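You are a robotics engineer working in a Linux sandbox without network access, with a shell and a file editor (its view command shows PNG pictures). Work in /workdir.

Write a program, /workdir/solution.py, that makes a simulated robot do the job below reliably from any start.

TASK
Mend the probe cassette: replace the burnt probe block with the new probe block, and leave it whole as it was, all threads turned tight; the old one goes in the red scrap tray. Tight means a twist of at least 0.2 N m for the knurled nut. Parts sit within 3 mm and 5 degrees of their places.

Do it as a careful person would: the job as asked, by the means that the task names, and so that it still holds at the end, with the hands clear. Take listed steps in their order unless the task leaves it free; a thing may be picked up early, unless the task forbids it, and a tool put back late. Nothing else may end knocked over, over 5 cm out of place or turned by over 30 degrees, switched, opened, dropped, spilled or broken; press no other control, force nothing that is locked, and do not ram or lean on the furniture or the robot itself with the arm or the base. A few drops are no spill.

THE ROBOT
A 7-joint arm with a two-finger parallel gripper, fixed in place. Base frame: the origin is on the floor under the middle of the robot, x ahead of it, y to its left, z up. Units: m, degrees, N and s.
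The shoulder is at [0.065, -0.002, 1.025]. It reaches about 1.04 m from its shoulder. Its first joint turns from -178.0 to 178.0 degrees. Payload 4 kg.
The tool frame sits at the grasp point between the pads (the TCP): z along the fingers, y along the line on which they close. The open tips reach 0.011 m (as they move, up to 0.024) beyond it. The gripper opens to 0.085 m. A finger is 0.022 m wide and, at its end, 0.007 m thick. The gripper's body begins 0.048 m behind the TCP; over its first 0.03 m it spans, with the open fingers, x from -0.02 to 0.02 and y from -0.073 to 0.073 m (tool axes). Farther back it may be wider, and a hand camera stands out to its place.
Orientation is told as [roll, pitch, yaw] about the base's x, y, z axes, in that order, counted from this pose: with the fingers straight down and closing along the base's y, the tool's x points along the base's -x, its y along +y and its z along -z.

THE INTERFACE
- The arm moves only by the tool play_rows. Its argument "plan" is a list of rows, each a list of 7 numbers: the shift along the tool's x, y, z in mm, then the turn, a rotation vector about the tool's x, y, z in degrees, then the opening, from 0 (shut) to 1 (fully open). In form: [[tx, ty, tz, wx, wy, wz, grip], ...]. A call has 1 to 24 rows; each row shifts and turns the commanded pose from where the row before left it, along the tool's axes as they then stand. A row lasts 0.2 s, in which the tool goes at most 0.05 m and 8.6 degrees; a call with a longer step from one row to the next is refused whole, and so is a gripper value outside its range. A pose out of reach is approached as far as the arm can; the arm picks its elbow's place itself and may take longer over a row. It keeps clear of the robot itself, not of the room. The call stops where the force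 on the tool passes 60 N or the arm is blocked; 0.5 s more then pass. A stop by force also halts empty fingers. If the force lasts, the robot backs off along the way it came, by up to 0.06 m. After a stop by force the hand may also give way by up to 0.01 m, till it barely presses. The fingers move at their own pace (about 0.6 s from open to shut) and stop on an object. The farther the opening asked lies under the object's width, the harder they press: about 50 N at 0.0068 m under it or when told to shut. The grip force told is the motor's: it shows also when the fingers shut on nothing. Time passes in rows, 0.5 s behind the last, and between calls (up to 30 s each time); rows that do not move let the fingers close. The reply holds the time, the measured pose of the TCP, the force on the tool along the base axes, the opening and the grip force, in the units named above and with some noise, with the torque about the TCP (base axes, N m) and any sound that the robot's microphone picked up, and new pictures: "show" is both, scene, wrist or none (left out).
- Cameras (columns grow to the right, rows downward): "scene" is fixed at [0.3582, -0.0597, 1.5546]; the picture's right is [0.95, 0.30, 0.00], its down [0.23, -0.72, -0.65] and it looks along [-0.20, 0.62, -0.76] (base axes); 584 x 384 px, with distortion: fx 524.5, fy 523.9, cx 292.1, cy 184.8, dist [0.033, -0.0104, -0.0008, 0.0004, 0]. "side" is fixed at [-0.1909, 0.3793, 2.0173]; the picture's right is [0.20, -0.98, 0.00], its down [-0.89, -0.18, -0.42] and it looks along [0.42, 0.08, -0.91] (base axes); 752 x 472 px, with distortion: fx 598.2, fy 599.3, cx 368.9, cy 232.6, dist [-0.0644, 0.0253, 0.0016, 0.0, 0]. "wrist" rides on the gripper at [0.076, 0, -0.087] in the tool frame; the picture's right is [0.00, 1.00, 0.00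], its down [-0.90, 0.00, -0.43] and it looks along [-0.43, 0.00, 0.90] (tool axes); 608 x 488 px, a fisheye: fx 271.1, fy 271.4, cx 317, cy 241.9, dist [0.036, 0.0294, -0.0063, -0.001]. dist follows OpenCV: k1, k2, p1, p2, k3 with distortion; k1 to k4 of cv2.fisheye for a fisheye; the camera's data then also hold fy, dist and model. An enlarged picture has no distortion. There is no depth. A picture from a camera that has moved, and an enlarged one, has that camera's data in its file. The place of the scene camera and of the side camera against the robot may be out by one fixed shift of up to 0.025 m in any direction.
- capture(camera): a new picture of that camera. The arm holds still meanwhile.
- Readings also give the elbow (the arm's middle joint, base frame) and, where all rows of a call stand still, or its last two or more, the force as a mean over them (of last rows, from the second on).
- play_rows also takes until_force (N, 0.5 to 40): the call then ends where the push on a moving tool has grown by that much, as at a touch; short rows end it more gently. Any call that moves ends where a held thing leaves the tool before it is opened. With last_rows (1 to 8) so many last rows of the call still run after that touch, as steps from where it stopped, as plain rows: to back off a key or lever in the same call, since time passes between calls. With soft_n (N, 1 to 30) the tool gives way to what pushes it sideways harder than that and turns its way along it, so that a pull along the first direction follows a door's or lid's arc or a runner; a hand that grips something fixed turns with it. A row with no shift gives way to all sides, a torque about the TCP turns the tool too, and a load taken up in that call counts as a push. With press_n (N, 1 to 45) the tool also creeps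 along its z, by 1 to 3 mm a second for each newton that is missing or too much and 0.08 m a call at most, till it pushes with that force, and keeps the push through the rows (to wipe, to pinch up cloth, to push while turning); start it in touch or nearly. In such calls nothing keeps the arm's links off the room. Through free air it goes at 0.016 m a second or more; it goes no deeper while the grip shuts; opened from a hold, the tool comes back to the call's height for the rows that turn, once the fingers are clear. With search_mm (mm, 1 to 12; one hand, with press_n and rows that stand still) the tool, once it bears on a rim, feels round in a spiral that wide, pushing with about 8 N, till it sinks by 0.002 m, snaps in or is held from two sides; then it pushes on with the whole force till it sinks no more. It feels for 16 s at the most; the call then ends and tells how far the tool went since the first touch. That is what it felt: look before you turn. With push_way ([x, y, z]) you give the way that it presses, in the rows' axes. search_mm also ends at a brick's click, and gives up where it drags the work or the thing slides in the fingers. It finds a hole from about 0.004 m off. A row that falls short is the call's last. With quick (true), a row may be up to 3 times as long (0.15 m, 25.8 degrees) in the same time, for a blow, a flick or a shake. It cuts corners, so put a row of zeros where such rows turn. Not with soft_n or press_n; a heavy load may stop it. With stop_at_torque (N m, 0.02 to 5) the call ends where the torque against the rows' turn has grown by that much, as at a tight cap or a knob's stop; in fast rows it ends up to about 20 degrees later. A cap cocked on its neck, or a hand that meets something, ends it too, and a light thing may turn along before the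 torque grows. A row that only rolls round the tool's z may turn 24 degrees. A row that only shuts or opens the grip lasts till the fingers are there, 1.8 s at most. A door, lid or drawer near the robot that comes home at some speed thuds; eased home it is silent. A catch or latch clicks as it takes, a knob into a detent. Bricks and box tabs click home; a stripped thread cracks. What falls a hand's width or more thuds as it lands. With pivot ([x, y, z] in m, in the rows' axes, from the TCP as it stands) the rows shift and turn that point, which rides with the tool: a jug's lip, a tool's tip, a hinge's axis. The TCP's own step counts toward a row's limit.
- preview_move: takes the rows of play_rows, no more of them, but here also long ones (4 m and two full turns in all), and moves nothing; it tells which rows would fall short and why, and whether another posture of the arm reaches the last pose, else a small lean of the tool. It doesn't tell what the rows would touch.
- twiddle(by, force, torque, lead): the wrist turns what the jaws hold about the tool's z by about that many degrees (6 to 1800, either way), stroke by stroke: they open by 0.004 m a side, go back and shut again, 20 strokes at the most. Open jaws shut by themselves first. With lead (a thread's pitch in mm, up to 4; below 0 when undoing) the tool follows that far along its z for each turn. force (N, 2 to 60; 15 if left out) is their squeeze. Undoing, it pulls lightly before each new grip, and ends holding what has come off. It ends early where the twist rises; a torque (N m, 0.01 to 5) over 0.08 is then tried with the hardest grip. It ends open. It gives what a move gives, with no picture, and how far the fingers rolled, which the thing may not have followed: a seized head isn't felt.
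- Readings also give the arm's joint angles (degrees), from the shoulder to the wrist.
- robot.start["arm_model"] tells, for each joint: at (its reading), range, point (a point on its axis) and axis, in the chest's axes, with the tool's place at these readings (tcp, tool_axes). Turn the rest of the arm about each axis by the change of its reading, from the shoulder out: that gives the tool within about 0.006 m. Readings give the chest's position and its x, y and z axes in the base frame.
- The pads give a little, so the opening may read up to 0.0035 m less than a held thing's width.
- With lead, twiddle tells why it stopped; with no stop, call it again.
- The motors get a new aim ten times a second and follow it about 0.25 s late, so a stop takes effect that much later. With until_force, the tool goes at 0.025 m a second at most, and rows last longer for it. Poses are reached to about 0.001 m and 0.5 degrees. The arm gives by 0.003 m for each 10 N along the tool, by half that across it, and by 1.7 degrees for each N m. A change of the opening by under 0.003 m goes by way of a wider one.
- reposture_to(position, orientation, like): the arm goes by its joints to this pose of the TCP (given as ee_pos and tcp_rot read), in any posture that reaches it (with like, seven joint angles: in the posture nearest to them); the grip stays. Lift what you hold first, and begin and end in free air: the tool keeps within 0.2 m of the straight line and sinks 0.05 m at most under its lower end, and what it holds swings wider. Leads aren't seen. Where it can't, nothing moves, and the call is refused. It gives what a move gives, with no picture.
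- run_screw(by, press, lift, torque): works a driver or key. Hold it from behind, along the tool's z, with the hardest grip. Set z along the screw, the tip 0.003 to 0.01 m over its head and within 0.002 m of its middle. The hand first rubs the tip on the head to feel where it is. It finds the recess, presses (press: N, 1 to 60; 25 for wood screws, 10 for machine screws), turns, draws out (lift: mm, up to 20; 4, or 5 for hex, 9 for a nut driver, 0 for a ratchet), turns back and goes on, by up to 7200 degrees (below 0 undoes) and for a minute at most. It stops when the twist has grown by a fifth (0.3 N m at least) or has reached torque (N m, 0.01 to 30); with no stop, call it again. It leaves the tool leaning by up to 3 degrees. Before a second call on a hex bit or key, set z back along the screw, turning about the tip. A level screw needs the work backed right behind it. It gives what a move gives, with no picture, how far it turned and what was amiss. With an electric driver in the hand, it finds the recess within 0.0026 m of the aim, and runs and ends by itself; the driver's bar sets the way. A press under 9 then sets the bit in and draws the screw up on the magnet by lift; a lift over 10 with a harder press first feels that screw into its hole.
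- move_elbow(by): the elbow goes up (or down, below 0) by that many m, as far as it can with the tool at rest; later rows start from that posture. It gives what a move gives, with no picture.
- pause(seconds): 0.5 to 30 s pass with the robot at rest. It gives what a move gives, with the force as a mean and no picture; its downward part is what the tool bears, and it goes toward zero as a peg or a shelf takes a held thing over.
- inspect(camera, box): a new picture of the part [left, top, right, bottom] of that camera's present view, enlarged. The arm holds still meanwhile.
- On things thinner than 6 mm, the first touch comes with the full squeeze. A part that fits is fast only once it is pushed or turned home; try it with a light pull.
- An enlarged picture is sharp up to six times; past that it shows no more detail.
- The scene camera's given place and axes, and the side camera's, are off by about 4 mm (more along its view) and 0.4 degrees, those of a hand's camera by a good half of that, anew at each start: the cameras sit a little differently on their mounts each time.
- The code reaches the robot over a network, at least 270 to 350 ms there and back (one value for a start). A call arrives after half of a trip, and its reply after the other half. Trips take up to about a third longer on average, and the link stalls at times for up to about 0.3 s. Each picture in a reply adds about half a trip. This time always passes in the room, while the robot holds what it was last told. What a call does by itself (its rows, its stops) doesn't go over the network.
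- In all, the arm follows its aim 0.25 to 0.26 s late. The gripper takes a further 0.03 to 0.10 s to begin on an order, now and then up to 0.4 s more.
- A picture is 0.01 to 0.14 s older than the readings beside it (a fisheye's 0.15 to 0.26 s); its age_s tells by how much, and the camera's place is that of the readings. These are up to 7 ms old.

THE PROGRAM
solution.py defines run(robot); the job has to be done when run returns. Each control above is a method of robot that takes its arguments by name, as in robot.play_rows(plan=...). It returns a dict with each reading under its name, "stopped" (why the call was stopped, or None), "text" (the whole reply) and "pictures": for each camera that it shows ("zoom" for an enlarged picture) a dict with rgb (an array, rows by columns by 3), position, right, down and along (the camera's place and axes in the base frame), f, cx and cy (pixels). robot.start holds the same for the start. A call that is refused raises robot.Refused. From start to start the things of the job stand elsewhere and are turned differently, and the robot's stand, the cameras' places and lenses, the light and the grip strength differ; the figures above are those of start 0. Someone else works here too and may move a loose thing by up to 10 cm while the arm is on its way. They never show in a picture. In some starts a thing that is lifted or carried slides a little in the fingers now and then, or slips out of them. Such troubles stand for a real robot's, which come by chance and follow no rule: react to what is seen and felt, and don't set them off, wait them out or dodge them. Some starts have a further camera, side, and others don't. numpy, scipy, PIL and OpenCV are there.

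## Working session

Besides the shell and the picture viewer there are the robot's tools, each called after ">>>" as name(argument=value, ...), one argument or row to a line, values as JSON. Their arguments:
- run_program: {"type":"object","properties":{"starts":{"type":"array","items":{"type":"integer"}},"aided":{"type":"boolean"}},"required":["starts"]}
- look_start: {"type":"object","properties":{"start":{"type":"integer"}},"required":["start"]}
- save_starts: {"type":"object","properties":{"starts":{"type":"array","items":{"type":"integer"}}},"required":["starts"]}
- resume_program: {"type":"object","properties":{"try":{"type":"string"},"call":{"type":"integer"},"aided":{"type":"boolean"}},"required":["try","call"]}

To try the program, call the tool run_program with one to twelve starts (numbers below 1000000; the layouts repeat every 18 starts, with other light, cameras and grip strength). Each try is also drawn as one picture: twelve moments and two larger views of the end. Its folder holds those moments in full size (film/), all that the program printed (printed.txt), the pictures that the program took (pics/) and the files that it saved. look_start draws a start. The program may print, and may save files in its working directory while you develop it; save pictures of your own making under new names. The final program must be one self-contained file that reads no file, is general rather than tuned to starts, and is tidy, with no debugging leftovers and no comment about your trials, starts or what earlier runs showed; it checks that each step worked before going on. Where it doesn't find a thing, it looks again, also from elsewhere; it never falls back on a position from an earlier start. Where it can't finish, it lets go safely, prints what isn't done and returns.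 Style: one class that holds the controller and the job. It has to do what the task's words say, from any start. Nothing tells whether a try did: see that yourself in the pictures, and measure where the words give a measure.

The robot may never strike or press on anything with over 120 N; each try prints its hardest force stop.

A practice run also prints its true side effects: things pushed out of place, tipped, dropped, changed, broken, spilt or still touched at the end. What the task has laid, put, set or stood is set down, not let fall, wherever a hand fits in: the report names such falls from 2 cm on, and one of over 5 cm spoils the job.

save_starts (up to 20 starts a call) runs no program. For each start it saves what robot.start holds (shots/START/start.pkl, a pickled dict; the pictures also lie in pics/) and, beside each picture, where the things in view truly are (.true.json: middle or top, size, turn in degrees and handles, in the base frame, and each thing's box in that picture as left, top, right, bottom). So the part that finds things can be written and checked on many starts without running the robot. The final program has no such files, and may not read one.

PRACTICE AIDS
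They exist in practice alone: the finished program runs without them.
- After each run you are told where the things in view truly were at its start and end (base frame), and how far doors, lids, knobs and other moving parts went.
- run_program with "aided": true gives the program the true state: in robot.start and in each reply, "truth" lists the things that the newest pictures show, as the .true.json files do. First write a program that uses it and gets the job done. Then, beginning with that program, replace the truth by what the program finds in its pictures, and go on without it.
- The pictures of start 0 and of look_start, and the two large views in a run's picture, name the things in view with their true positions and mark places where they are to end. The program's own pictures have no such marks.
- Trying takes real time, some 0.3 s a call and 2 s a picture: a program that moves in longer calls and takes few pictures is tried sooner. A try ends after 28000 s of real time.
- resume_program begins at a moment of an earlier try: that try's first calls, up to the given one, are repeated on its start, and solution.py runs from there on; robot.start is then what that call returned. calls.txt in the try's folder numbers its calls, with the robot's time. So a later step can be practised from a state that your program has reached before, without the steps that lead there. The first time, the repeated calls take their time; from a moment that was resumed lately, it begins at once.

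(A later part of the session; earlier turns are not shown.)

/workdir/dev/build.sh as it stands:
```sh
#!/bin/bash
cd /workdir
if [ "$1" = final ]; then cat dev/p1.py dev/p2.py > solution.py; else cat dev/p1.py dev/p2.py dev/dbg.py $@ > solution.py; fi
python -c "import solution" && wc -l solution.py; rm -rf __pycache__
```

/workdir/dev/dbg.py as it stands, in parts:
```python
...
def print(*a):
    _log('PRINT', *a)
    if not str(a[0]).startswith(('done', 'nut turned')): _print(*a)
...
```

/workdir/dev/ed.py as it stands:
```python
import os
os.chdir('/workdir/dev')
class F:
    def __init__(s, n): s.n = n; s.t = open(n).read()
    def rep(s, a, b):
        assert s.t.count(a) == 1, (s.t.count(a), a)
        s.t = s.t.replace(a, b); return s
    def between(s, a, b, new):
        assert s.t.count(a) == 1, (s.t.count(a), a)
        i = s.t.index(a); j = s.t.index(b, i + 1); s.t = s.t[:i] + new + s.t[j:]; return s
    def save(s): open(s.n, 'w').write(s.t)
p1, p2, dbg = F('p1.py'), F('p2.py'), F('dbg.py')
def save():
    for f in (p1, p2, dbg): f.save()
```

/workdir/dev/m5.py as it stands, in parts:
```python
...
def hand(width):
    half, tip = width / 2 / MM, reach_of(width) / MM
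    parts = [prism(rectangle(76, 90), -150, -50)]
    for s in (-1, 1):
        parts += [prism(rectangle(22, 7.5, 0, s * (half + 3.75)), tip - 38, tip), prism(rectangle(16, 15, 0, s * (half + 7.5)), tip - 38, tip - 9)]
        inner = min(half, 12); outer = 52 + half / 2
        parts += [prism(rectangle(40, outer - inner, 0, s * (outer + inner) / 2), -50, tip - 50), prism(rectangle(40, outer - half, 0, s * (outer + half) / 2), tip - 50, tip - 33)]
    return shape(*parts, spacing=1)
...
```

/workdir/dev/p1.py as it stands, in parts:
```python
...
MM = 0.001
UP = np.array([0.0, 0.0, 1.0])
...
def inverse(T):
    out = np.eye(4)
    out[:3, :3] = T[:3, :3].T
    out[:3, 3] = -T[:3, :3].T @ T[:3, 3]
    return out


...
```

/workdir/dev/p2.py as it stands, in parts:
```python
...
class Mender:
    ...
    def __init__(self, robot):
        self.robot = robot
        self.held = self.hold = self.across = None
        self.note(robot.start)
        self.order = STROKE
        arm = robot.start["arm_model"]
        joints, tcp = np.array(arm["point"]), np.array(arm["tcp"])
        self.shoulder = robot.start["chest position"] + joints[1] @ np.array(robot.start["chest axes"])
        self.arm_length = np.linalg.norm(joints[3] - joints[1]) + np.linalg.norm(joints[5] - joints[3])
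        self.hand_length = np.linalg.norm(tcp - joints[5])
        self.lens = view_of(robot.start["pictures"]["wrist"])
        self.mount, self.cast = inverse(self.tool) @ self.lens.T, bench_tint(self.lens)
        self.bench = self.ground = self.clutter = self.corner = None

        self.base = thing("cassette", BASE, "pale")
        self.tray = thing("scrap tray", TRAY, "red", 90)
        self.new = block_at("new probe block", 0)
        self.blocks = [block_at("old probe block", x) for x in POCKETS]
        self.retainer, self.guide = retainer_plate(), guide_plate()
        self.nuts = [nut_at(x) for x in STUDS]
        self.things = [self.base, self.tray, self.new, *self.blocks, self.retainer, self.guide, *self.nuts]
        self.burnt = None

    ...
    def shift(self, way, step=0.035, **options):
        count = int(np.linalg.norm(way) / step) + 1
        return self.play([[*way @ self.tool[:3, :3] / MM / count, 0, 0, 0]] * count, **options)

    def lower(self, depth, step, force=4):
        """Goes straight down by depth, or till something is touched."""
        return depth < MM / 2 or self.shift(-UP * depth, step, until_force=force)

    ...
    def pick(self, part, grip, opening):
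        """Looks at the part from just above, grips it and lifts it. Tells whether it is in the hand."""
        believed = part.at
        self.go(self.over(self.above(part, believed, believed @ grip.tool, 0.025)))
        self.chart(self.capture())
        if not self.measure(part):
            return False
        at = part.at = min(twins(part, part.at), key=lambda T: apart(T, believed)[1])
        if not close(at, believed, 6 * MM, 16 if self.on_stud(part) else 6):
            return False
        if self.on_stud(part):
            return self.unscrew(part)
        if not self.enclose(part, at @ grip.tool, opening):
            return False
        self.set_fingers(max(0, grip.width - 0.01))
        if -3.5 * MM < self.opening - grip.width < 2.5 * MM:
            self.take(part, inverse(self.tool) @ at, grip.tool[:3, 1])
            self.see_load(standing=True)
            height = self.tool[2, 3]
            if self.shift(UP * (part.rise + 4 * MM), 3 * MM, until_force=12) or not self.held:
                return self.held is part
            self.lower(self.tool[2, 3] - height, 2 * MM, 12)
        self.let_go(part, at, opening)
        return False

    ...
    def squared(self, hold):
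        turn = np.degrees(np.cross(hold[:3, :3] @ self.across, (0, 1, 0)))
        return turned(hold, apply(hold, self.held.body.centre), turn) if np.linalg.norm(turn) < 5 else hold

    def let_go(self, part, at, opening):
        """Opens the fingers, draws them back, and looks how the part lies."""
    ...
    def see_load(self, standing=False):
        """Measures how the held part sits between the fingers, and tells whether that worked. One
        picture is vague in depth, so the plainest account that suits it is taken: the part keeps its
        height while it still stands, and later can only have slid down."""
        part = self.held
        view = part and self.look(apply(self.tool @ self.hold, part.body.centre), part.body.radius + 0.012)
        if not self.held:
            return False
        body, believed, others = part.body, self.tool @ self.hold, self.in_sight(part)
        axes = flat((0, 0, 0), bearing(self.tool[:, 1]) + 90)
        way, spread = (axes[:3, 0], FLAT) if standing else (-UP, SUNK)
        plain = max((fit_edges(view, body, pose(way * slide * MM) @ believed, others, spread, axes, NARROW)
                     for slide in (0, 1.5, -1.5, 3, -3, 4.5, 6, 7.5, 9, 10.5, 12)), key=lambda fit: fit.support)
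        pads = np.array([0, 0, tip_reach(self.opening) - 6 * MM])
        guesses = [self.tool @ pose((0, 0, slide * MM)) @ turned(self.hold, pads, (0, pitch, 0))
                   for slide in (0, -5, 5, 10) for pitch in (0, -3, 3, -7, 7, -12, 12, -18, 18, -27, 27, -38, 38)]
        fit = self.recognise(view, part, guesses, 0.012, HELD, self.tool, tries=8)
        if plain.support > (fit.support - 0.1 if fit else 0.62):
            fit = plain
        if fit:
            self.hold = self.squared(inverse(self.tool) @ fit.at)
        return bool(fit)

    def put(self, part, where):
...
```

```bash
cd /workdir && sed -n 95,122p runs/022_start109/log.txt | cut -c1-230; echo ...; sed -n 164,200p runs/022_start109/log.txt | cut -c1-230
```

```text
  385.5 #162   set_down True aside off [ 0.95 -1.17 -0.17]
  390.7 #167   see ov24 guide plate ok s 0.90 c 0.80 n 11 0.4s [144.0 442.0 740.0] yaw 134.7 tilt 1.2 centre [144.06 442.12 746.97] 
  390.7 #167      kept [144.1 442.0 739.8] yaw 134.7 tilt 0.0 centre [144.07 442.02 746.85]
  390.7 #167 PRINT done: take the guide plate off
  390.7 #167 GRIP retainer plate -> aside: w 44 open 60 cost 0.00 lean 0 twist 63 strain 0.3 0.1s
  395.4 #171   see ov25 retainer plate ok s 0.94 c 0.91 n 11 0.3s [232.2 529.4 777.9] yaw 135.1 tilt 0.2 centre [232.16 529.39 781.85] 
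  395.4 #171      kept [232.2 529.4 777.8] yaw 135.1 tilt 0.0 centre [232.16 529.39 781.85]
  404.4 #177    play 4 {'until_force': 4} tcp [232.9 530.2 801.4] F [-0.2, 0.2, -0.7] Tz -0.01 w 0.0602 0.0  
  408.4 #181   see ov26 retainer plate ok s 0.95 c 0.89 n 52 0.7s [232.0 529.4 778.0] yaw 135.2 tilt 0.2 centre [231.96 529.38 782.03] 
  408.4 #181   load True tcp-in-part [ 0.7   0.03 23.75] z [ -0.1   0.  -57.3] y [ -0.  -57.3  -0. ] centre [231.96 529.38 781.85]
  413.4 #182    play 12 {'until_force': 12} tcp [231.6 530.  834.9] F [0.3, 0.0, -1.2] Tz -0.06 w 0.044 36.0  
  413.4 #182   pick True width 0.044 36.0
  414.8 #184   see ov27 retainer plate ok s 0.92 c 0.91 n 52 0.7s [232.0 529.3 811.0] yaw 135.2 tilt 0.4 centre [232.   529.27 815.04] 
  414.8 #184   load True tcp-in-part [ 0.7   0.05 23.51] z [ -0.1   0.  -57.3] y [ -0.  -57.3  -0. ] centre [231.98 529.29 814.99]
  414.8 #184 GOAL retainer plate aside [-48.1 568.9 739.8] yaw 135.2 tilt 0.0 rel [226.79 169.02] lean 0 twist 34 strain 0.1 0.0s
  432.9 #186    play 44 {'until_force': 10} tcp [-49.1 568.9 777.1] F [0.0, 0.0, -0.9] Tz -0.03 w 0.044 36.2  
  432.9 #186   carry True 0.1s
  434.1 #187    play 1 {'until_force': 4} tcp [-49.1 569.  773.8] F [-0.2, -0.2, -2.1] Tz 0.02 w 0.044 35.8  
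  435.5 #189   see ov28 retainer plate ok s 0.94 c 0.99 n 52 0.7s [-48.5 568.7 751.0] yaw 135.6 tilt 0.0 centre [-48.46 568.73 755.  ] 
  435.5 #189   load True tcp-in-part [ 0.7   0.08 23.16] z [ -0.1  -0.  -57.3] y [ -0.  -57.3   0. ] centre [-48.5  568.76 755.04]
  439.8 #190    play 9 {'until_force': 4} tcp [-48.9 569.4 763.6] F [-0.5, -1.4, -0.7] Tz 0.03 w 0.044 35.8 STOP stopped in row 9: the force on the tool changed by as much as was asked; the commanded pose now lies on the row's lin
  439.8 #190   set_down True aside off [0.28 0.04 0.59]
  445.1 #195   see ov29 retainer plate ok s 0.98 c 0.95 n 11 0.3s [-48.3 568.8 739.9] yaw 135.6 tilt 0.1 centre [-48.25 568.79 743.94] 
  445.1 #195      kept [-48.2 568.8 739.8] yaw 135.6 tilt 0.0 centre [-48.23 568.78 743.85]
  445.1 #195 PRINT done: take the retainer plate off
  451.0 #198 EXAM cassette [232.0 528.5 739.8] yaw 135.2 tilt 0.0 0.0
  451.0 #198 PRINT done: tell the burnt block
  451.0 #198 GRIP burnt probe block -> in the scrap tray: w 32 open 48 cost 0.00 lean 0 twist 63 strain 0.3 0.1s
...
  566.8 #264      kept [231.6 529.2 753.8] yaw -44.7 tilt 0.0 centre [231.59 529.16 775.35]
  566.8 #264 PRINT done: seat the new block
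  566.8 #264 GRIP retainer plate -> in its place: w 44 open 60 cost 0.00 lean 0 twist 34 strain 0.1 0.0s
  572.2 #268   see ov41 retainer plate ok s 0.98 c 0.96 n 11 0.4s [-48.3 569.0 740.0] yaw 135.7 tilt 0.1 centre [-48.3  568.98 743.98] 
  572.2 #268      kept [-48.3 569.0 739.8] yaw 135.7 tilt 0.0 centre [-48.27 568.96 743.85]
  582.0 #274    play 5 {'until_force': 4} tcp [-47.5 569.  766.8] F [0.3, -0.3, 0.5] Tz 0.0 w 0.0605 0.0 STOP stopped in row 5: the force on the tool changed by as much as was asked; the commanded pose now lies on the row's line, 
  583.1 #275   pick False width 0.0605 0.0
  583.1 #275 GRIP retainer plate -> in its place: w 44 open 60 cost 0.00 lean 0 twist 35 strain 0.1 0.0s
  586.3 #279   see ov42 retainer plate ok s 0.62 c 0.79 n 11 0.3s [-50.3 596.8 739.7] yaw 135.6 tilt 0.6 centre [-50.24 596.84 743.73] 
  586.3 #279      kept [-50.2 596.8 739.8] yaw 135.6 tilt 0.0 centre [-50.24 596.84 743.85]
  586.3 #279   pick False width 0.085 0.0
  586.3 #279 GRIP retainer plate -> in its place: w 44 open 60 cost 0.00 lean 0 twist 35 strain 3.0 0.0s
  591.0 #283   see ov43 retainer plate ok s 0.98 c 0.93 n 11 0.3s [-76.1 622.0 739.8] yaw 135.5 tilt 0.2 centre [-76.06 622.05 743.78] 
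  591.0 #283      kept [-76.1 622.1 739.8] yaw 135.5 tilt 0.0 centre [-76.09 622.08 743.85]
  591.0 #283   pick False width 0.085 0.0
  591.0 #283 GRIP retainer plate -> in its place: w 44 open 60 cost 0.00 lean 0 twist 33 strain 0.1 0.0s
  596.1 #287   see ov44 retainer plate ok s 0.98 c 0.95 n 11 0.4s [-75.9 622.2 739.9] yaw 135.5 tilt 0.1 centre [-75.9  622.21 743.94] 
  596.1 #287      kept [-75.9 622.2 739.8] yaw 135.5 tilt 0.0 centre [-75.89 622.19 743.85]
  603.4 #291    play 5 {'until_force': 4} tcp [-74.5 621.6 763.1] F [0.0, -0.3, -0.1] Tz -0.01 w 0.0607 0.1  
  607.4 #295   see ov45 retainer plate ok s 0.93 c 0.96 n 52 0.4s [-75.9 622.5 740.1] yaw 135.7 tilt 0.2 centre [-75.91 622.52 744.08] 
  607.4 #295   load True tcp-in-part [-0.34  0.02 23.35] z [  0.   -0.  -57.3] y [ -0.  -57.3   0. ] centre [-75.85 622.48 743.85]
  611.9 #296    play 12 {'until_force': 12} tcp [-74.8 622.1 797.7] F [-0.8, -0.1, -1.9] Tz 0.0 w 0.044 36.4  
  611.9 #296   pick True width 0.044 36.4
  613.4 #298   see ov46 retainer plate ok s 0.90 c 0.86 n 52 0.5s [-75.2 622.0 773.8] yaw 135.7 tilt 0.5 centre [-75.18 622.07 777.83] 
  613.4 #298   load True tcp-in-part [-0.34  0.   23.27] z [  0.   -0.  -57.3] y [ -0.  -57.3   0. ] centre [-75.14 622.04 777.73]
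  613.4 #298 GOAL retainer plate in its place [232.0 528.5 777.8] yaw 135.2 tilt 0.0 rel [0. 0.] lean 0 twist 63 strain 0.3 0.0s
  633.4 #301    play 50 {'until_force': 10} tcp [232.2 528.  833.7] F [-0.1, -0.5, -1.6] Tz -0.01 w 0.044 36.2  
  633.4 #301   carry True 0.1s
  634.5 #302    play 1 {'until_force': 4} tcp [233.1 527.9 830.4] F [0.5, -0.5, -1.5] Tz 0.01 w 0.044 36.5  
  636.0 #304   see ov47 retainer plate ok s 0.91 c 0.89 n 52 0.4s [232.9 528.3 807.4] yaw 135.3 tilt 0.6 centre [232.93 528.39 811.44] 
  636.0 #304   load True tcp-in-part [-0.34  0.01 23.45] z [  0.   -0.  -57.3] y [ -0.  -57.3   0. ] centre [232.94 528.37 811.35]
  649.2 #310    play 30 {'until_force': 4} tcp [232.7 527.6 801.2] F [-0.6, 0.9, -0.4] Tz 0.05 w 0.044 36.5 STOP stopped in row 5: the force on the tool changed by as much as was asked; the commanded pose now lies on the row's lin
  649.2 #310   set_down True in its place off [-0.8   0.12 -0.1 ]
  654.6 #315   see ov48 retainer plate ok s 0.96 c 0.88 n 11 0.2s [232.5 528.1 777.7] yaw 135.2 tilt 0.3 centre [232.45 528.09 781.67] 
  654.6 #315      kept [232.5 528.1 777.8] yaw 135.2 tilt 0.0 centre [232.46 528.1  781.85]
  654.6 #315 PRINT done: put the retainer plate back
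  654.6 #315 GRIP guide plate -> in its place: w 52 open 68 cost 0.00 lean 0 twist 55 strain 0.2 0.0s
```

```bash
cd /workdir && sed -n 163,240p runs/022_start112/log.txt | cut -c1-230
```

```text
  556.0 #269      kept [337.7 493.3 754.0] yaw 135.6 tilt 0.0 centre [337.71 493.29 775.53]
  556.0 #269 PRINT done: seat the new block
  556.0 #269 GRIP retainer plate -> in its place: w 44 open 60 cost 0.00 lean 0 twist 48 strain 0.2 0.0s
  561.1 #273   see ov41 retainer plate ok s 1.00 c 0.95 n 11 0.4s [89.4 565.4 739.9] yaw 135.4 tilt 0.2 centre [ 89.38 565.36 743.88] 
  561.1 #273      kept [89.3 565.4 740.0] yaw 135.4 tilt 0.0 centre [ 89.33 565.4  744.03]
  571.4 #280    play 5 {'until_force': 4} tcp [ 90.1 564.6 762.2] F [0.2, 0.0, 0.4] Tz 0.0 w 0.0601 0.2  
  578.4 #287   see ov42 retainer plate NO s 0.39 c 0.69 n 52 0.5s [87.2 565.7 743.2] yaw 134.4 tilt 3.3 centre [ 87.17 565.96 747.15] 
  578.4 #287   load False tcp-in-part [-0.47  0.38 23.47] z [  0.1  -0.  -57.3] y [ -0.  -57.3   0. ] centre [ 89.23 565.5  744.03]
  583.2 #288    play 12 {'until_force': 12} tcp [ 90.  564.1 797.2] F [0.6, 0.2, -1.0] Tz -0.01 w 0.0441 39.8  
  583.2 #288   pick True width 0.0441 39.8
  584.8 #290   see ov43 retainer plate NO s 0.43 c 0.62 n 52 0.5s [80.3 573.6 773.3] yaw 134.8 tilt 1.6 centre [ 80.34 573.69 777.25] 
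  584.8 #290   load False tcp-in-part [-0.47  0.38 23.47] z [  0.1  -0.  -57.3] y [ -0.  -57.3   0. ] centre [ 90.18 564.65 777.73]
  584.8 #290 GOAL retainer plate in its place [337.8 493.5 778.0] yaw 135.2 tilt 0.0 rel [0. 0.] lean 0 twist 74 strain 0.4 0.0s
  601.4 #292    play 42 {'until_force': 10} tcp [336.5 494.9 834.9] F [-0.1, 1.0, -1.2] Tz -0.02 w 0.0441 40.4  
  601.4 #292   carry True 0.1s
  602.5 #293    play 1 {'until_force': 4} tcp [335.9 494.3 831.4] F [-0.6, -0.1, -1.4] Tz -0.02 w 0.0441 41.1  
  603.9 #295   see ov44 retainer plate NO s 0.53 c 0.66 n 52 0.4s [326.1 503.8 808.2] yaw 134.8 tilt 1.3 centre [326.03 503.83 812.21] 
  603.9 #295   load False tcp-in-part [-0.47  0.38 23.47] z [  0.1  -0.  -57.3] y [ -0.  -57.3   0. ] centre [335.86 494.98 812.13]
  603.9 #295 GOAL retainer plate in its place [337.8 493.5 778.0] yaw 135.2 tilt 0.0 rel [0. 0.] lean 0 twist 74 strain 0.4 0.0s
  606.6 #296    play 3 {'until_force': 10} tcp [337.7 495.1 835.4] F [0.6, 0.4, -1.4] Tz 0.02 w 0.0441 40.4  
  606.6 #296   carry True 0.0s
  607.7 #297    play 1 {'until_force': 4} tcp [338.  493.4 831.7] F [-0.5, 0.5, -0.6] Tz 0.02 w 0.0441 40.3  
  609.1 #299   see ov45 retainer plate NO s 0.53 c 0.66 n 52 0.3s [327.7 503.2 807.1] yaw 134.9 tilt 2.0 centre [327.84 503.23 811.14] 
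  609.1 #299   load False tcp-in-part [-0.47  0.38 23.47] z [  0.1  -0.  -57.3] y [ -0.  -57.3   0. ] centre [337.66 494.18 812.53]
  609.1 #299 GOAL retainer plate in its place [337.8 493.5 778.0] yaw 135.2 tilt 0.0 rel [0. 0.] lean 0 twist 74 strain 0.4 0.0s
  611.7 #300    play 3 {'until_force': 10} tcp [338.3 491.9 838.2] F [-0.6, 0.7, -1.6] Tz -0.02 w 0.0441 40.4  
  611.7 #300   carry True 0.0s
  613.0 #301    play 2 {'until_force': 4} tcp [337.6 493.5 830.6] F [0.3, 0.3, -1.4] Tz 0.02 w 0.0441 40.5  
  614.4 #303   see ov46 retainer plate NO s 0.52 c 0.66 n 52 0.4s [327.8 503.4 806.5] yaw 134.4 tilt 1.2 centre [327.88 503.42 810.54] 
  614.4 #303   load False tcp-in-part [-0.47  0.38 23.47] z [  0.1  -0.  -57.3] y [ -0.  -57.3   0. ] centre [337.7  494.17 811.63]
  614.4 #303 GOAL retainer plate in its place [337.8 493.5 778.0] yaw 135.2 tilt 0.0 rel [0. 0.] lean 0 twist 74 strain 0.4 0.0s
  617.4 #304    play 3 {'until_force': 10} tcp [338.6 492.8 840. ] F [0.3, 0.8, -1.3] Tz 0.02 w 0.0441 39.8  
  617.4 #304   carry True 0.0s
  618.6 #305    play 2 {'until_force': 4} tcp [338.6 492.5 832.1] F [-0.6, -0.1, -0.4] Tz -0.01 w 0.0441 40.7  
  620.1 #307   see ov47 retainer plate NO s 0.34 c 0.68 n 52 0.5s [335.9 492.8 811.3] yaw 140.4 tilt 34.5 centre [334.65 494.68 814.59] 
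  620.1 #307   load False tcp-in-part [-0.47  0.38 23.47] z [  0.1  -0.  -57.3] y [ -0.  -57.3   0. ] centre [338.55 492.98 812.23]
  620.1 #307 GOAL retainer plate in its place [337.8 493.5 778.0] yaw 135.2 tilt 0.0 rel [0. 0.] lean 0 twist 74 strain 0.4 0.0s
  623.2 #308    play 3 {'until_force': 10} tcp [338.5 493.2 841.8] F [0.5, 0.0, -1.0] Tz -0.02 w 0.0441 40.8  
  623.2 #308   carry True 0.0s
  624.7 #309    play 3 {'until_force': 4} tcp [337.8 493.3 831.5] F [0.5, 0.4, -0.6] Tz -0.04 w 0.0441 40.4  
  626.1 #311   see ov48 retainer plate NO s 0.53 c 0.66 n 52 0.4s [328.0 503.2 807.0] yaw 134.5 tilt 1.3 centre [328.12 503.19 811.04] 
  626.1 #311   load False tcp-in-part [-0.47  0.38 23.47] z [  0.1  -0.  -57.3] y [ -0.  -57.3   0. ] centre [337.83 494.   812.43]
  626.1 #311 GOAL retainer plate aside [26.0 533.4 740.0] yaw 135.2 tilt 0.0 rel [249.41 191.3 ] lean 0 twist 41 strain 1.9 0.0s
  645.3 #313    play 48 {'until_force': 10} tcp [ 27.  531.  779.1] F [-0.2, -0.1, -0.9] Tz 0.05 w 0.0441 40.3  
  645.3 #313   carry True 0.1s
  646.5 #314    play 2 {'until_force': 4} tcp [ 26.5 531.4 773.5] F [0.4, -0.1, -0.9] Tz 0.02 w 0.0441 40.6  
  648.0 #316   see ov49 retainer plate NO s 0.30 c 0.76 n 52 0.4s [22.4 533.0 756.0] yaw 133.7 tilt 6.3 centre [ 22.24 533.39 760.02] 
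  648.0 #316   load False tcp-in-part [-0.47  0.38 23.47] z [  0.1  -0.  -57.3] y [ -0.  -57.3   0. ] centre [ 26.43 531.86 754.23]
  651.7 #317    play 8 {'until_force': 4} tcp [ 26.1 531.6 763.6] F [0.7, 0.2, 1.0] Tz -0.01 w 0.0441 40.6 STOP stopped in row 8: the force on the tool changed by as much as was asked; the commanded pose now lies on the row's line
  651.7 #317   set_down True aside off [-0.94  0.9   0.1 ]
  656.7 #322   see ov50 retainer plate ok s 0.64 c 0.79 n 11 0.2s [-9.6 567.4 740.2] yaw 134.8 tilt 0.4 centre [ -9.58 567.39 744.24] 
  656.7 #322      kept [-9.6 567.4 740.0] yaw 134.8 tilt 0.0 centre [ -9.57 567.39 744.03]
  656.7 #322 GRIP retainer plate -> in its place: w 44 open 60 cost 0.00 lean 0 twist 37 strain 1.9 0.0s
  660.5 #326   see ov51 retainer plate ok s 0.98 c 0.93 n 11 0.2s [-34.8 592.6 739.8] yaw 134.8 tilt 0.4 centre [-34.75 592.65 743.75] 
  660.5 #326      kept [-34.9 592.8 740.0] yaw 134.8 tilt 0.0 centre [-34.86 592.76 744.03]
  660.5 #326   pick False width 0.0853 0.1
  660.5 #326 GRIP retainer plate -> in its place: w 44 open 60 cost 0.00 lean 0 twist 35 strain 1.9 0.0s
  665.0 #330   see ov52 retainer plate ok s 0.98 c 0.94 n 11 0.2s [-34.8 592.3 740.2] yaw 134.9 tilt 0.2 centre [-34.78 592.34 744.21] 
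  665.0 #330      kept [-34.8 592.3 740.0] yaw 134.9 tilt 0.0 centre [-34.75 592.32 744.03]
  673.7 #336    play 5 {'until_force': 4} tcp [-35.4 592.7 763.4] F [0.4, -0.1, 1.3] Tz -0.03 w 0.0605 0.0  
  677.5 #340   see ov53 retainer plate ok s 0.95 c 0.97 n 52 0.5s [-35.0 592.6 740.0] yaw 134.9 tilt 0.3 centre [-34.94 592.58 744.03] 
  677.5 #340   load True tcp-in-part [-0.41 -0.08 23.47] z [ -0.   -0.  -57.3] y [ -0.  -57.3   0. ] centre [-34.94 592.58 744.03]
  682.0 #341    play 12 {'until_force': 12} tcp [-33.4 592.8 796.9] F [-0.8, 0.2, -0.9] Tz 0.01 w 0.0439 40.7  
  682.0 #341   pick True width 0.0439 40.7
  683.4 #343   see ov54 retainer plate ok s 0.94 c 0.90 n 52 0.5s [-33.7 593.1 772.9] yaw 134.9 tilt 0.5 centre [-33.72 593.12 776.86] 
  683.4 #343   load True tcp-in-part [-0.41 -0.1  23.57] z [  0.   -0.  -57.3] y [ -0.  -57.3   0. ] centre [-33.73 593.14 776.83]
  683.4 #343 GOAL retainer plate in its place [337.8 493.5 778.0] yaw 135.2 tilt 0.0 rel [0. 0.] lean 0 twist 74 strain 0.4 0.0s
  705.8 #346    play 57 {'until_force': 10} tcp [336.7 493.7 833.6] F [0.4, -0.4, -1.4] Tz 0.0 w 0.0439 40.6  
  705.8 #346   carry True 0.1s
  706.8 #347    play 1 {'until_force': 4} tcp [336.8 493.6 831.8] F [0.9, -0.2, -0.9] Tz 0.01 w 0.0439 41.4  
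  708.3 #349   see ov55 retainer plate ok s 0.96 c 0.92 n 52 0.5s [336.5 493.8 808.4] yaw 135.5 tilt 0.5 centre [336.5  493.83 812.42] 
  708.3 #349   load True tcp-in-part [-0.4  -0.1  23.74] z [  0.   -0.  -57.3] y [ -0.  -57.3   0. ] centre [336.42 493.89 812.46]
  719.9 #354    play 30 {'until_force': 4} tcp [337.3 493.3 801.9] F [0.6, 1.0, -0.1] Tz -0.06 w 0.0439 40.9 STOP stopped in row 4: the force on the tool changed by as much as was asked; the commanded pose now lies on the row's li
  719.9 #354   set_down True in its place off [0.56 0.64 0.13]
  724.8 #359   see ov56 retainer plate ok s 0.96 c 0.91 n 11 0.2s [337.0 493.3 777.8] yaw 135.3 tilt 0.2 centre [337.   493.33 781.8 ] 
  724.8 #359      kept [337.0 493.3 778.0] yaw 135.3 tilt 0.0 centre [336.99 493.33 782.03]
  724.8 #359 PRINT done: put the retainer plate back
  724.8 #359 GRIP guide plate -> in its place: w 52 open 68 cost 0.00 lean 0 twist 70 strain 0.3 0.0s
```

```bash
cd /workdir && sed -n 81,102p runs/022_start113/log.txt | cut -c1-230; echo ...; sed -n 188,219p runs/022_start113/log.txt | cut -c1-230
```

```text
  371.4 #150 GRIP guide plate -> aside: w 52 open 68 cost 0.00 lean 0 twist 62 strain 0.3 0.1s
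  376.4 #154   see ov22 guide plate ok s 0.91 c 0.82 n 11 0.4s [231.7 528.8 785.5] yaw 134.8 tilt 0.4 centre [231.69 528.87 792.55] 
  376.4 #154      kept [231.7 528.8 785.5] yaw 134.8 tilt 0.0 centre [231.73 528.82 792.51]
  386.4 #160    play 7 {'until_force': 4} tcp [233.1 529.3 807.5] F [0.5, -0.3, -0.2] Tz -0.01 w 0.0685 0.1  
  393.6 #167   see ov23 guide plate ok s 0.96 c 0.85 n 52 0.8s [232.6 528.4 785.7] yaw 134.8 tilt 0.6 centre [232.66 528.44 792.67] 
  393.6 #167   load True tcp-in-part [ 0.86 -0.14 22.09] z [ -0.2   0.  -57.3] y [ -0.  -57.3   0. ] centre [232.62 528.4  792.51]
  398.4 #168    play 9 {'until_force': 12} tcp [231.2 528.5 834.1] F [0.8, -0.3, -1.7] Tz 0.03 w 0.0522 39.0  
  398.4 #168   pick True width 0.0522 39.0
  399.9 #170   see ov24 guide plate ok s 0.98 c 0.85 n 52 0.9s [231.9 527.7 811.9] yaw 134.8 tilt 0.5 centre [231.93 527.73 818.87] 
  399.9 #170   load True tcp-in-part [ 0.86 -0.16 21.91] z [ -0.2   0.  -57.3] y [ -0.  -57.3   0. ] centre [231.91 527.69 818.89]
  399.9 #170 GOAL guide plate aside [143.9 440.9 739.5] yaw 134.9 tilt 0.0 rel [ -0.26 124.45] lean 0 twist 55 strain 0.2 0.1s
  409.6 #171    play 22 {'until_force': 10} tcp [142.7 440.9 774.8] F [0.8, 0.5, -0.1] Tz -0.03 w 0.0522 38.9  
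  409.6 #171   carry True 0.1s
  410.8 #172    play 1 {'until_force': 4} tcp [142.4 440.9 771.1] F [1.6, 0.4, -0.7] Tz 0.0 w 0.0522 38.6  
  412.2 #174   see ov25 guide plate ok s 0.98 c 0.83 n 52 0.9s [143.0 440.3 749.5] yaw 135.3 tilt 0.4 centre [143.06 440.35 756.48] 
  412.2 #174   load True tcp-in-part [ 0.86 -0.16 21.89] z [ -0.2   0.  -57.3] y [ -0.  -57.3   0. ] centre [143.02 440.33 756.5 ]
  416.7 #175    play 8 {'until_force': 4} tcp [144.  441.5 761.4] F [0.0, -0.4, 0.7] Tz 0.01 w 0.0522 39.0 STOP stopped in row 8: the force on the tool changed by as much as was asked; the commanded pose now lies on the row's line
  416.7 #175   set_down True aside off [-0.53 -0.43 -0.01]
  422.0 #180   see ov26 guide plate ok s 0.94 c 0.81 n 11 0.4s [144.6 440.9 739.4] yaw 135.1 tilt 0.6 centre [144.6  441.01 746.42] 
  422.0 #180      kept [144.6 441.0 739.5] yaw 135.2 tilt 0.0 centre [144.64 440.96 746.51]
  422.0 #180 PRINT done: take the guide plate off
  422.0 #180 GRIP retainer plate -> aside: w 44 open 60 cost 0.00 lean 0 twist 62 strain 0.3 0.1s
...
  637.5 #302      kept [231.5 528.0 777.5] yaw 134.9 tilt 0.0 centre [231.55 528.01 781.51]
  637.5 #302 PRINT done: put the retainer plate back
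  637.5 #302 GRIP guide plate -> in its place: w 52 open 68 cost 0.00 lean 0 twist 55 strain 0.2 0.0s
  642.2 #306   see ov48 guide plate ok s 0.93 c 0.81 n 11 0.3s [144.5 440.7 739.3] yaw 135.2 tilt 0.5 centre [144.53 440.8  746.32] 
  642.2 #306      kept [144.5 440.8 739.5] yaw 135.2 tilt 0.0 centre [144.53 440.78 746.51]
  653.5 #313    play 7 {'until_force': 4} tcp [144.  440.1 762.5] F [0.5, 0.3, 0.5] Tz 0.03 w 0.0686 0.1  
  659.6 #318    play 0 {} tcp [145.1 442.  765.4] F [-0.8, 0.7, 6.8] Tz 0.02 w 0.0429 1.1  
  665.7 #323   see ov49 guide plate ok s 0.71 c 0.77 n 11 0.2s [179.7 386.7 738.6] yaw 136.3 tilt 2.9 centre [179.48 386.9  745.64] 
  665.7 #323      kept [179.7 386.7 738.6] yaw 136.3 tilt 2.9 centre [179.48 386.9  745.64]
  665.7 #323   pick False width 0.0853 0.1
  665.7 #323 GRIP guide plate -> in its place: w 52 open 68 cost 0.60 lean 3 twist 63 strain 0.6 0.0s
  670.0 #327   see ov50 guide plate ok s 0.97 c 0.81 n 11 0.3s [183.5 383.3 738.9] yaw 135.9 tilt 0.7 centre [183.53 383.39 745.95] 
  670.0 #327      kept [183.4 383.4 739.5] yaw 136.0 tilt 0.0 centre [183.43 383.45 746.51]
  679.5 #333    play 6 {'until_force': 4} tcp [183.1 383.9 763.8] F [0.0, -0.7, 0.5] Tz -0.03 w 0.0682 0.0  
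  686.8 #340   see ov51 guide plate ok s 0.98 c 0.82 n 52 0.5s [183.4 383.7 739.2] yaw 136.0 tilt 0.3 centre [183.42 383.68 746.24] 
  686.8 #340   load True tcp-in-part [ 0.57 -0.19 23.69] z [  0.   -0.  -57.3] y [  0.  -57.3   0. ] centre [183.4  383.7  746.51]
  691.0 #341    play 9 {'until_force': 12} tcp [183.7 383.9 788.5] F [-0.7, 0.7, -0.4] Tz 0.01 w 0.052 36.5  
  691.0 #341   pick True width 0.052 36.5
  692.6 #343   see ov52 guide plate ok s 0.98 c 0.82 n 52 0.6s [184.0 383.4 764.4] yaw 136.0 tilt 0.2 centre [183.97 383.42 771.36] 
  692.6 #343   load True tcp-in-part [ 0.57 -0.13 23.92] z [  0.   -0.  -57.3] y [  0.  -57.3   0. ] centre [183.94 383.43 771.38]
  692.6 #343 GOAL guide plate in its place [231.5 528.8 785.5] yaw 134.8 tilt 0.0 rel [0. 0.] lean 0 twist 62 strain 0.3 0.0s
  704.1 #345    play 26 {'until_force': 10} tcp [230.7 529.2 836.7] F [1.1, -0.3, 0.4] Tz -0.01 w 0.052 36.4  
  704.1 #345   carry True 0.1s
  705.5 #346    play 2 {'until_force': 4} tcp [230.1 528.8 831. ] F [0.7, -0.1, -1.0] Tz -0.01 w 0.052 36.3  
  707.0 #348   see ov53 guide plate ok s 0.98 c 0.86 n 52 0.6s [230.4 528.3 806.8] yaw 134.6 tilt 0.2 centre [230.4  528.37 813.85] 
  707.0 #348   load True tcp-in-part [ 0.57 -0.14 23.93] z [  0.   -0.  -57.3] y [  0.  -57.3   0. ] centre [230.38 528.38 813.87]
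  718.1 #353    play 23 {'until_force': 4} tcp [232.4 529.4 809.7] F [0.0, -0.7, 0.2] Tz -0.1 w 0.052 36.3 STOP stopped in row 21: the force on the tool changed by as much as was asked; the commanded pose now lies on the row's lin
  718.1 #353   set_down True in its place off [-0.75 -0.9   0.26]
  723.8 #358   see ov54 guide plate ok s 0.94 c 0.83 n 11 0.3s [232.7 529.0 785.5] yaw 134.9 tilt 0.6 centre [232.69 529.07 792.47] 
  723.8 #358      kept [232.7 529.0 785.5] yaw 134.9 tilt 0.0 centre [232.74 529.   792.51]
  723.8 #358 PRINT done: put the guide plate back
  723.8 #358 GRIP knurled nut -> in its place: w 25 open 41 cost 0.00 lean 0 twist 6 strain 0.0 0.1s
```

```bash
cd /workdir && python - <<'E'
import glob,re,collections
d=collections.defaultdict(list)
for f in sorted(glob.glob('runs/01[89]_*/log.txt')+glob.glob('runs/02*/log.txt')):
    L=open(f).read().split('\n')
    for i,l in enumerate(L):
        if ' load ' in l and i+1<len(L) and "'until_force': 12" in L[i+1]:
            m=re.search(r'see ov\d+ (.*) (ok|NO) s ([\d.]+)',L[i-1])
            if m: d[m[1]].append((float(m[3]),m[2],'True' in l,f.split('/')[1]))
for k,v in d.items():
    v.sort(); print(k,len(v),v[:8])
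E
```

```text
knurled nut 67 [(0.83, 'ok', True, '018_start0'), (0.84, 'ok', True, '019_start11'), (0.85, 'ok', True, '019_start17'), (0.87, 'ok', True, '018_start7'), (0.87, 'ok', True, '019_start14'), (0.87, 'ok', True, '022_start117'), (0.88, 'ok', True, '018_start12'), (0.88, 'ok', True, '018_start4')]
guide plate 84 [(0.84, 'ok', True, '018_start2'), (0.86, 'ok', True, '019_start1'), (0.87, 'ok', True, '019_start1'), (0.9, 'ok', True, '018_start2'), (0.9, 'ok', True, '018_start2'), (0.9, 'ok', True, '019_start2'), (0.91, 'ok', True, '018_start10'), (0.91, 'ok', True, '018_start2')]
retainer plate 89 [(0.39, 'NO', False, '022_start112'), (0.71, 'ok', True, '022_start119'), (0.89, 'ok', True, '019_start1'), (0.89, 'ok', True, '019_start1'), (0.91, 'ok', True, '018_start6'), (0.93, 'ok', True, '018_start4'), (0.93, 'ok', True, '022_start109'), (0.94, 'ok', True, '018_start10')]
burnt probe block 37 [(0.66, 'ok', True, '018_start6'), (0.73, 'ok', True, '019_start1'), (0.73, 'ok', True, '019_start2'), (0.74, 'ok', True, '022_start117'), (0.75, 'ok', True, '018_start10'), (0.75, 'ok', True, '018_start4'), (0.75, 'ok', True, '019_start14'), (0.76, 'ok', True, '022_start109')]
new probe block 37 [(0.75, 'ok', True, '019_start1'), (0.79, 'ok', True, '022_start111'), (0.8, 'ok', True, '018_start6'), (0.81, 'ok', True, '022_start109'), (0.81, 'ok', True, '022_start117'), (0.82, 'ok', True, '019_start1'), (0.82, 'ok', True, '019_start11'), (0.82, 'ok', True, '022_start114')]
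```

```bash
cd /workdir/dev && cp p1.py p1_v18.py && cp p2.py p2_v18.py && python - <<'E'
from ed import *
p2.rep('''        self.held = self.hold = self.across = None
''','''        self.held = self.hold = self.across = None
        self.doubt = False
''')
p2.rep('''        """Looks at the part from just above, grips it and lifts it. Tells whether it is in the hand."""''',
'''        """Looks at the part from just above, grips it and lifts it. Tells whether it is in the hand.
        A grip that the picture does not bear out is given up, though not twice in a row."""''')
p2.rep('''            self.see_load(standing=True)
            height = self.tool[2, 3]
            if self.shift(UP * (part.rise + 4 * MM), 3 * MM, until_force=12) or not self.held:
                return self.held is part
            self.lower(self.tool[2, 3] - height, 2 * MM, 12)
        self.let_go(part, at, opening)
''','''            self.doubt = self.see_load(standing=True) < (0.6 if part.small else 0.75) and not self.doubt
            height = self.tool[2, 3]
            if not self.doubt and (self.shift(UP * (part.rise + 4 * MM), 3 * MM, until_force=12) or not self.held):
                return self.held is part
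            self.lower(self.tool[2, 3] - height, 2 * MM, 12)
        self.let_go(part, at, opening)
''')
p2.rep('''        """Measures how the held part sits between the fingers, and tells whether that worked. One
        picture is vague in depth, so the plainest account that suits it is taken: the part keeps its
        height while it still stands, and later can only have slid down."""''',
'''        """Measures how the held part sits between the fingers, and returns the fit's support (0 without
        one). One picture is vague in depth, so the plainest account that suits it is taken: the part
        keeps its height while it still stands, and later can only have slid down."""''')
p2.rep('''        if not self.held:
            return False
        body, believed, others''','''        if not self.held:
            return 0.0
        body, believed, others''')
p2.rep('''            self.hold = self.squared(inverse(self.tool) @ fit.at)
        return bool(fit)
''','''            self.hold = self.squared(inverse(self.tool) @ fit.at)
        return fit.support if fit else 0.0
''')
save()
E
cd /workdir && grep -n -B12 -A22 "s 0.71" runs/022_start119/log.txt | cut -c1-220 | tail -50; dev/build.sh
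```

```text
184-  576.4 #288   set_down True in its place off [0.32 0.55 0.45]
185-  581.3 #293   see ov45 new probe block ok s 0.92 c 0.84 n 11 0.1s [487.8 60.6 755.8] yaw -89.7 tilt 0.4 centre [487.76  60.72 777.28] 
186-  581.3 #293      kept [487.7 60.0 754.0] yaw -89.9 tilt 0.0 centre [487.73  60.05 775.46]
187-  581.3 #293 PRINT done: seat the new block
188-  581.3 #293 GRIP retainer plate -> in its place: w 44 open 60 cost 0.00 lean 0 twist 67 strain 5.7 0.0s
189-  585.8 #297   see ov46 retainer plate ok s 0.69 c 0.75 n 11 0.2s [545.6 262.7 739.9] yaw 89.8 tilt 0.5 centre [545.58 262.71 743.91] 
190-  585.8 #297      kept [545.6 262.7 740.0] yaw 89.8 tilt 0.0 centre [545.58 262.73 743.96]
191-  585.8 #297   pick False width 0.0854 0.0
192-  585.8 #297 GRIP retainer plate -> in its place: w 44 open 60 cost 0.00 lean 0 twist 61 strain 3.2 0.0s
193-  590.0 #301   see ov47 retainer plate ok s 0.64 c 0.80 n 11 0.2s [545.9 262.6 740.0] yaw 89.8 tilt 0.2 centre [545.87 262.63 743.95] 
194-  590.0 #301      kept [545.9 262.6 740.0] yaw 89.8 tilt 0.0 centre [545.87 262.63 743.96]
195-  598.5 #307    play 5 {'until_force': 4} tcp [545.4 262.9 763.2] F [0.0, 0.0, 0.3] Tz -0.01 w 0.0605 0.0  
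196:  604.1 #313   see ov48 retainer plate ok s 0.71 c 0.91 n 52 0.4s [546.1 261.7 739.7] yaw 90.2 tilt 0.3 centre [546.13 261.73 743.7 ] 
197-  604.1 #313   load True tcp-in-part [ 0.6   0.01 23.64] z [ -0.2   0.  -57.3] y [ -0.  -57.3  -0. ] centre [546.15 261.9  743.96]
198-  608.5 #314    play 12 {'until_force': 12} tcp [546.4 262.3 796.2] F [0.4, -0.2, -2.1] Tz -0.02 w 0.0437 41.0  
199-  608.5 #314   pick True width 0.0437 41.0
200:  609.9 #316   see ov49 retainer plate ok s 0.71 c 0.84 n 52 0.4s [546.3 261.5 772.0] yaw 90.1 tilt 0.3 centre [546.33 261.54 776.05] 
201-  609.9 #316   load True tcp-in-part [ 0.6   0.01 23.66] z [ -0.2   0.  -57.3] y [ -0.  -57.3  -0. ] centre [546.34 261.66 776.14]
202-  609.9 #316 GOAL retainer plate in its place [487.5 60.0 778.0] yaw 90.1 tilt 0.0 rel [ 0. -0.] lean 0 twist 82 strain 0.5 0.0s
203-  624.8 #318    play 38 {'until_force': 10} tcp [486.1  59.5 835.8] F [-0.5, 0.6, -1.6] Tz 0.0 w 0.0437 41.2  
204-  624.8 #318   carry True 0.1s
205-  625.8 #319    play 1 {'until_force': 4} tcp [485.9  59.9 832.3] F [0.4, 0.6, -1.4] Tz 0.0 w 0.0437 41.4  
206-  627.2 #321   see ov50 retainer plate ok s 0.75 c 0.87 n 52 0.5s [486.0 59.2 808.7] yaw 90.0 tilt 0.2 centre [485.98  59.24 812.71] 
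207-  627.2 #321   load True tcp-in-part [ 0.6   0.02 23.79] z [ -0.2   0.  -57.3] y [ -0.  -57.3  -0. ] centre [485.98  59.3  812.71]
208-  635.9 #326    play 30 {'until_force': 4} tcp [487.9  60.6 820. ] F [-0.5, -0.4, 1.0] Tz -0.04 w 0.0437 40.3 STOP stopped in row 13: the force on the tool changed by as much as was asked; the commanded pose now lies
209-  653.3 #327    play 0 {'press_n': 5, 'search_mm': 2, 'push_way': [0.008726535498373936, 0.0034905185019137954, 0.9999558309539396]} tcp [485.5  60.3 816.5] F [0.4, -0.7, 3.6] Tz -0.01 w 0.0437 40.9  
210-  653.3 #327   set_down False in its place off [-0.47  1.95 14.76]
211-  655.4 #328    play 6 {'until_force': 15} tcp [484.9  60.9 830. ] F [1.0, -0.3, -1.7] Tz 0.02 w 0.0437 41.1  
212-  655.4 #328 GOAL retainer plate in its place [487.5 60.0 778.0] yaw 90.1 tilt 0.0 rel [ 0. -0.] lean 0 twist 82 strain 0.5 0.0s
213-  656.8 #329    play 3 {'until_force': 10} tcp [487.6  60.8 835.2] F [-0.6, -0.5, -1.2] Tz -0.01 w 0.0437 41.0  
214-  656.8 #329   carry True 0.0s
215-  657.8 #330    play 1 {'until_force': 4} tcp [487.7  60.9 831.9] F [-0.6, 0.1, -2.4] Tz -0.01 w 0.0437 40.4  
216-  659.2 #332   see ov51 retainer plate ok s 0.75 c 0.87 n 52 0.4s [487.6 59.6 808.7] yaw 90.1 tilt 5.3 centre [487.64  60.02 812.7 ] 
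217-  659.2 #332   load True tcp-in-part [-1.03  0.01 23.49] z [  5.03  -0.   -57.08] y [ -0.  -57.3   0. ] centre [487.64  60.02 812.7 ]
218-  659.2 #332 GOAL retainer plate in its place [487.5 60.0 778.0] yaw 90.1 tilt 0.0 rel [ 0. -0.] lean 5 twist 82 strain 1.0 0.0s
219-  662.2 #333    play 3 {'until_force': 10} tcp [487.8  58.6 846.4] F [-1.0, -0.5, -1.2] Tz 0.0 w 0.0437 41.1  
220-  662.2 #333   carry True 0.0s
221-  663.6 #334    play 3 {'until_force': 4} tcp [487.5  59.2 830.8] F [-0.3, -0.3, -0.9] Tz 0.0 w 0.0437 40.9  
222-  665.0 #336   see ov52 retainer plate ok s 0.74 c 0.81 n 52 0.5s [487.5 60.2 807.6] yaw 90.6 tilt 0.4 centre [487.52  60.19 811.59] 
1566 solution.py
```

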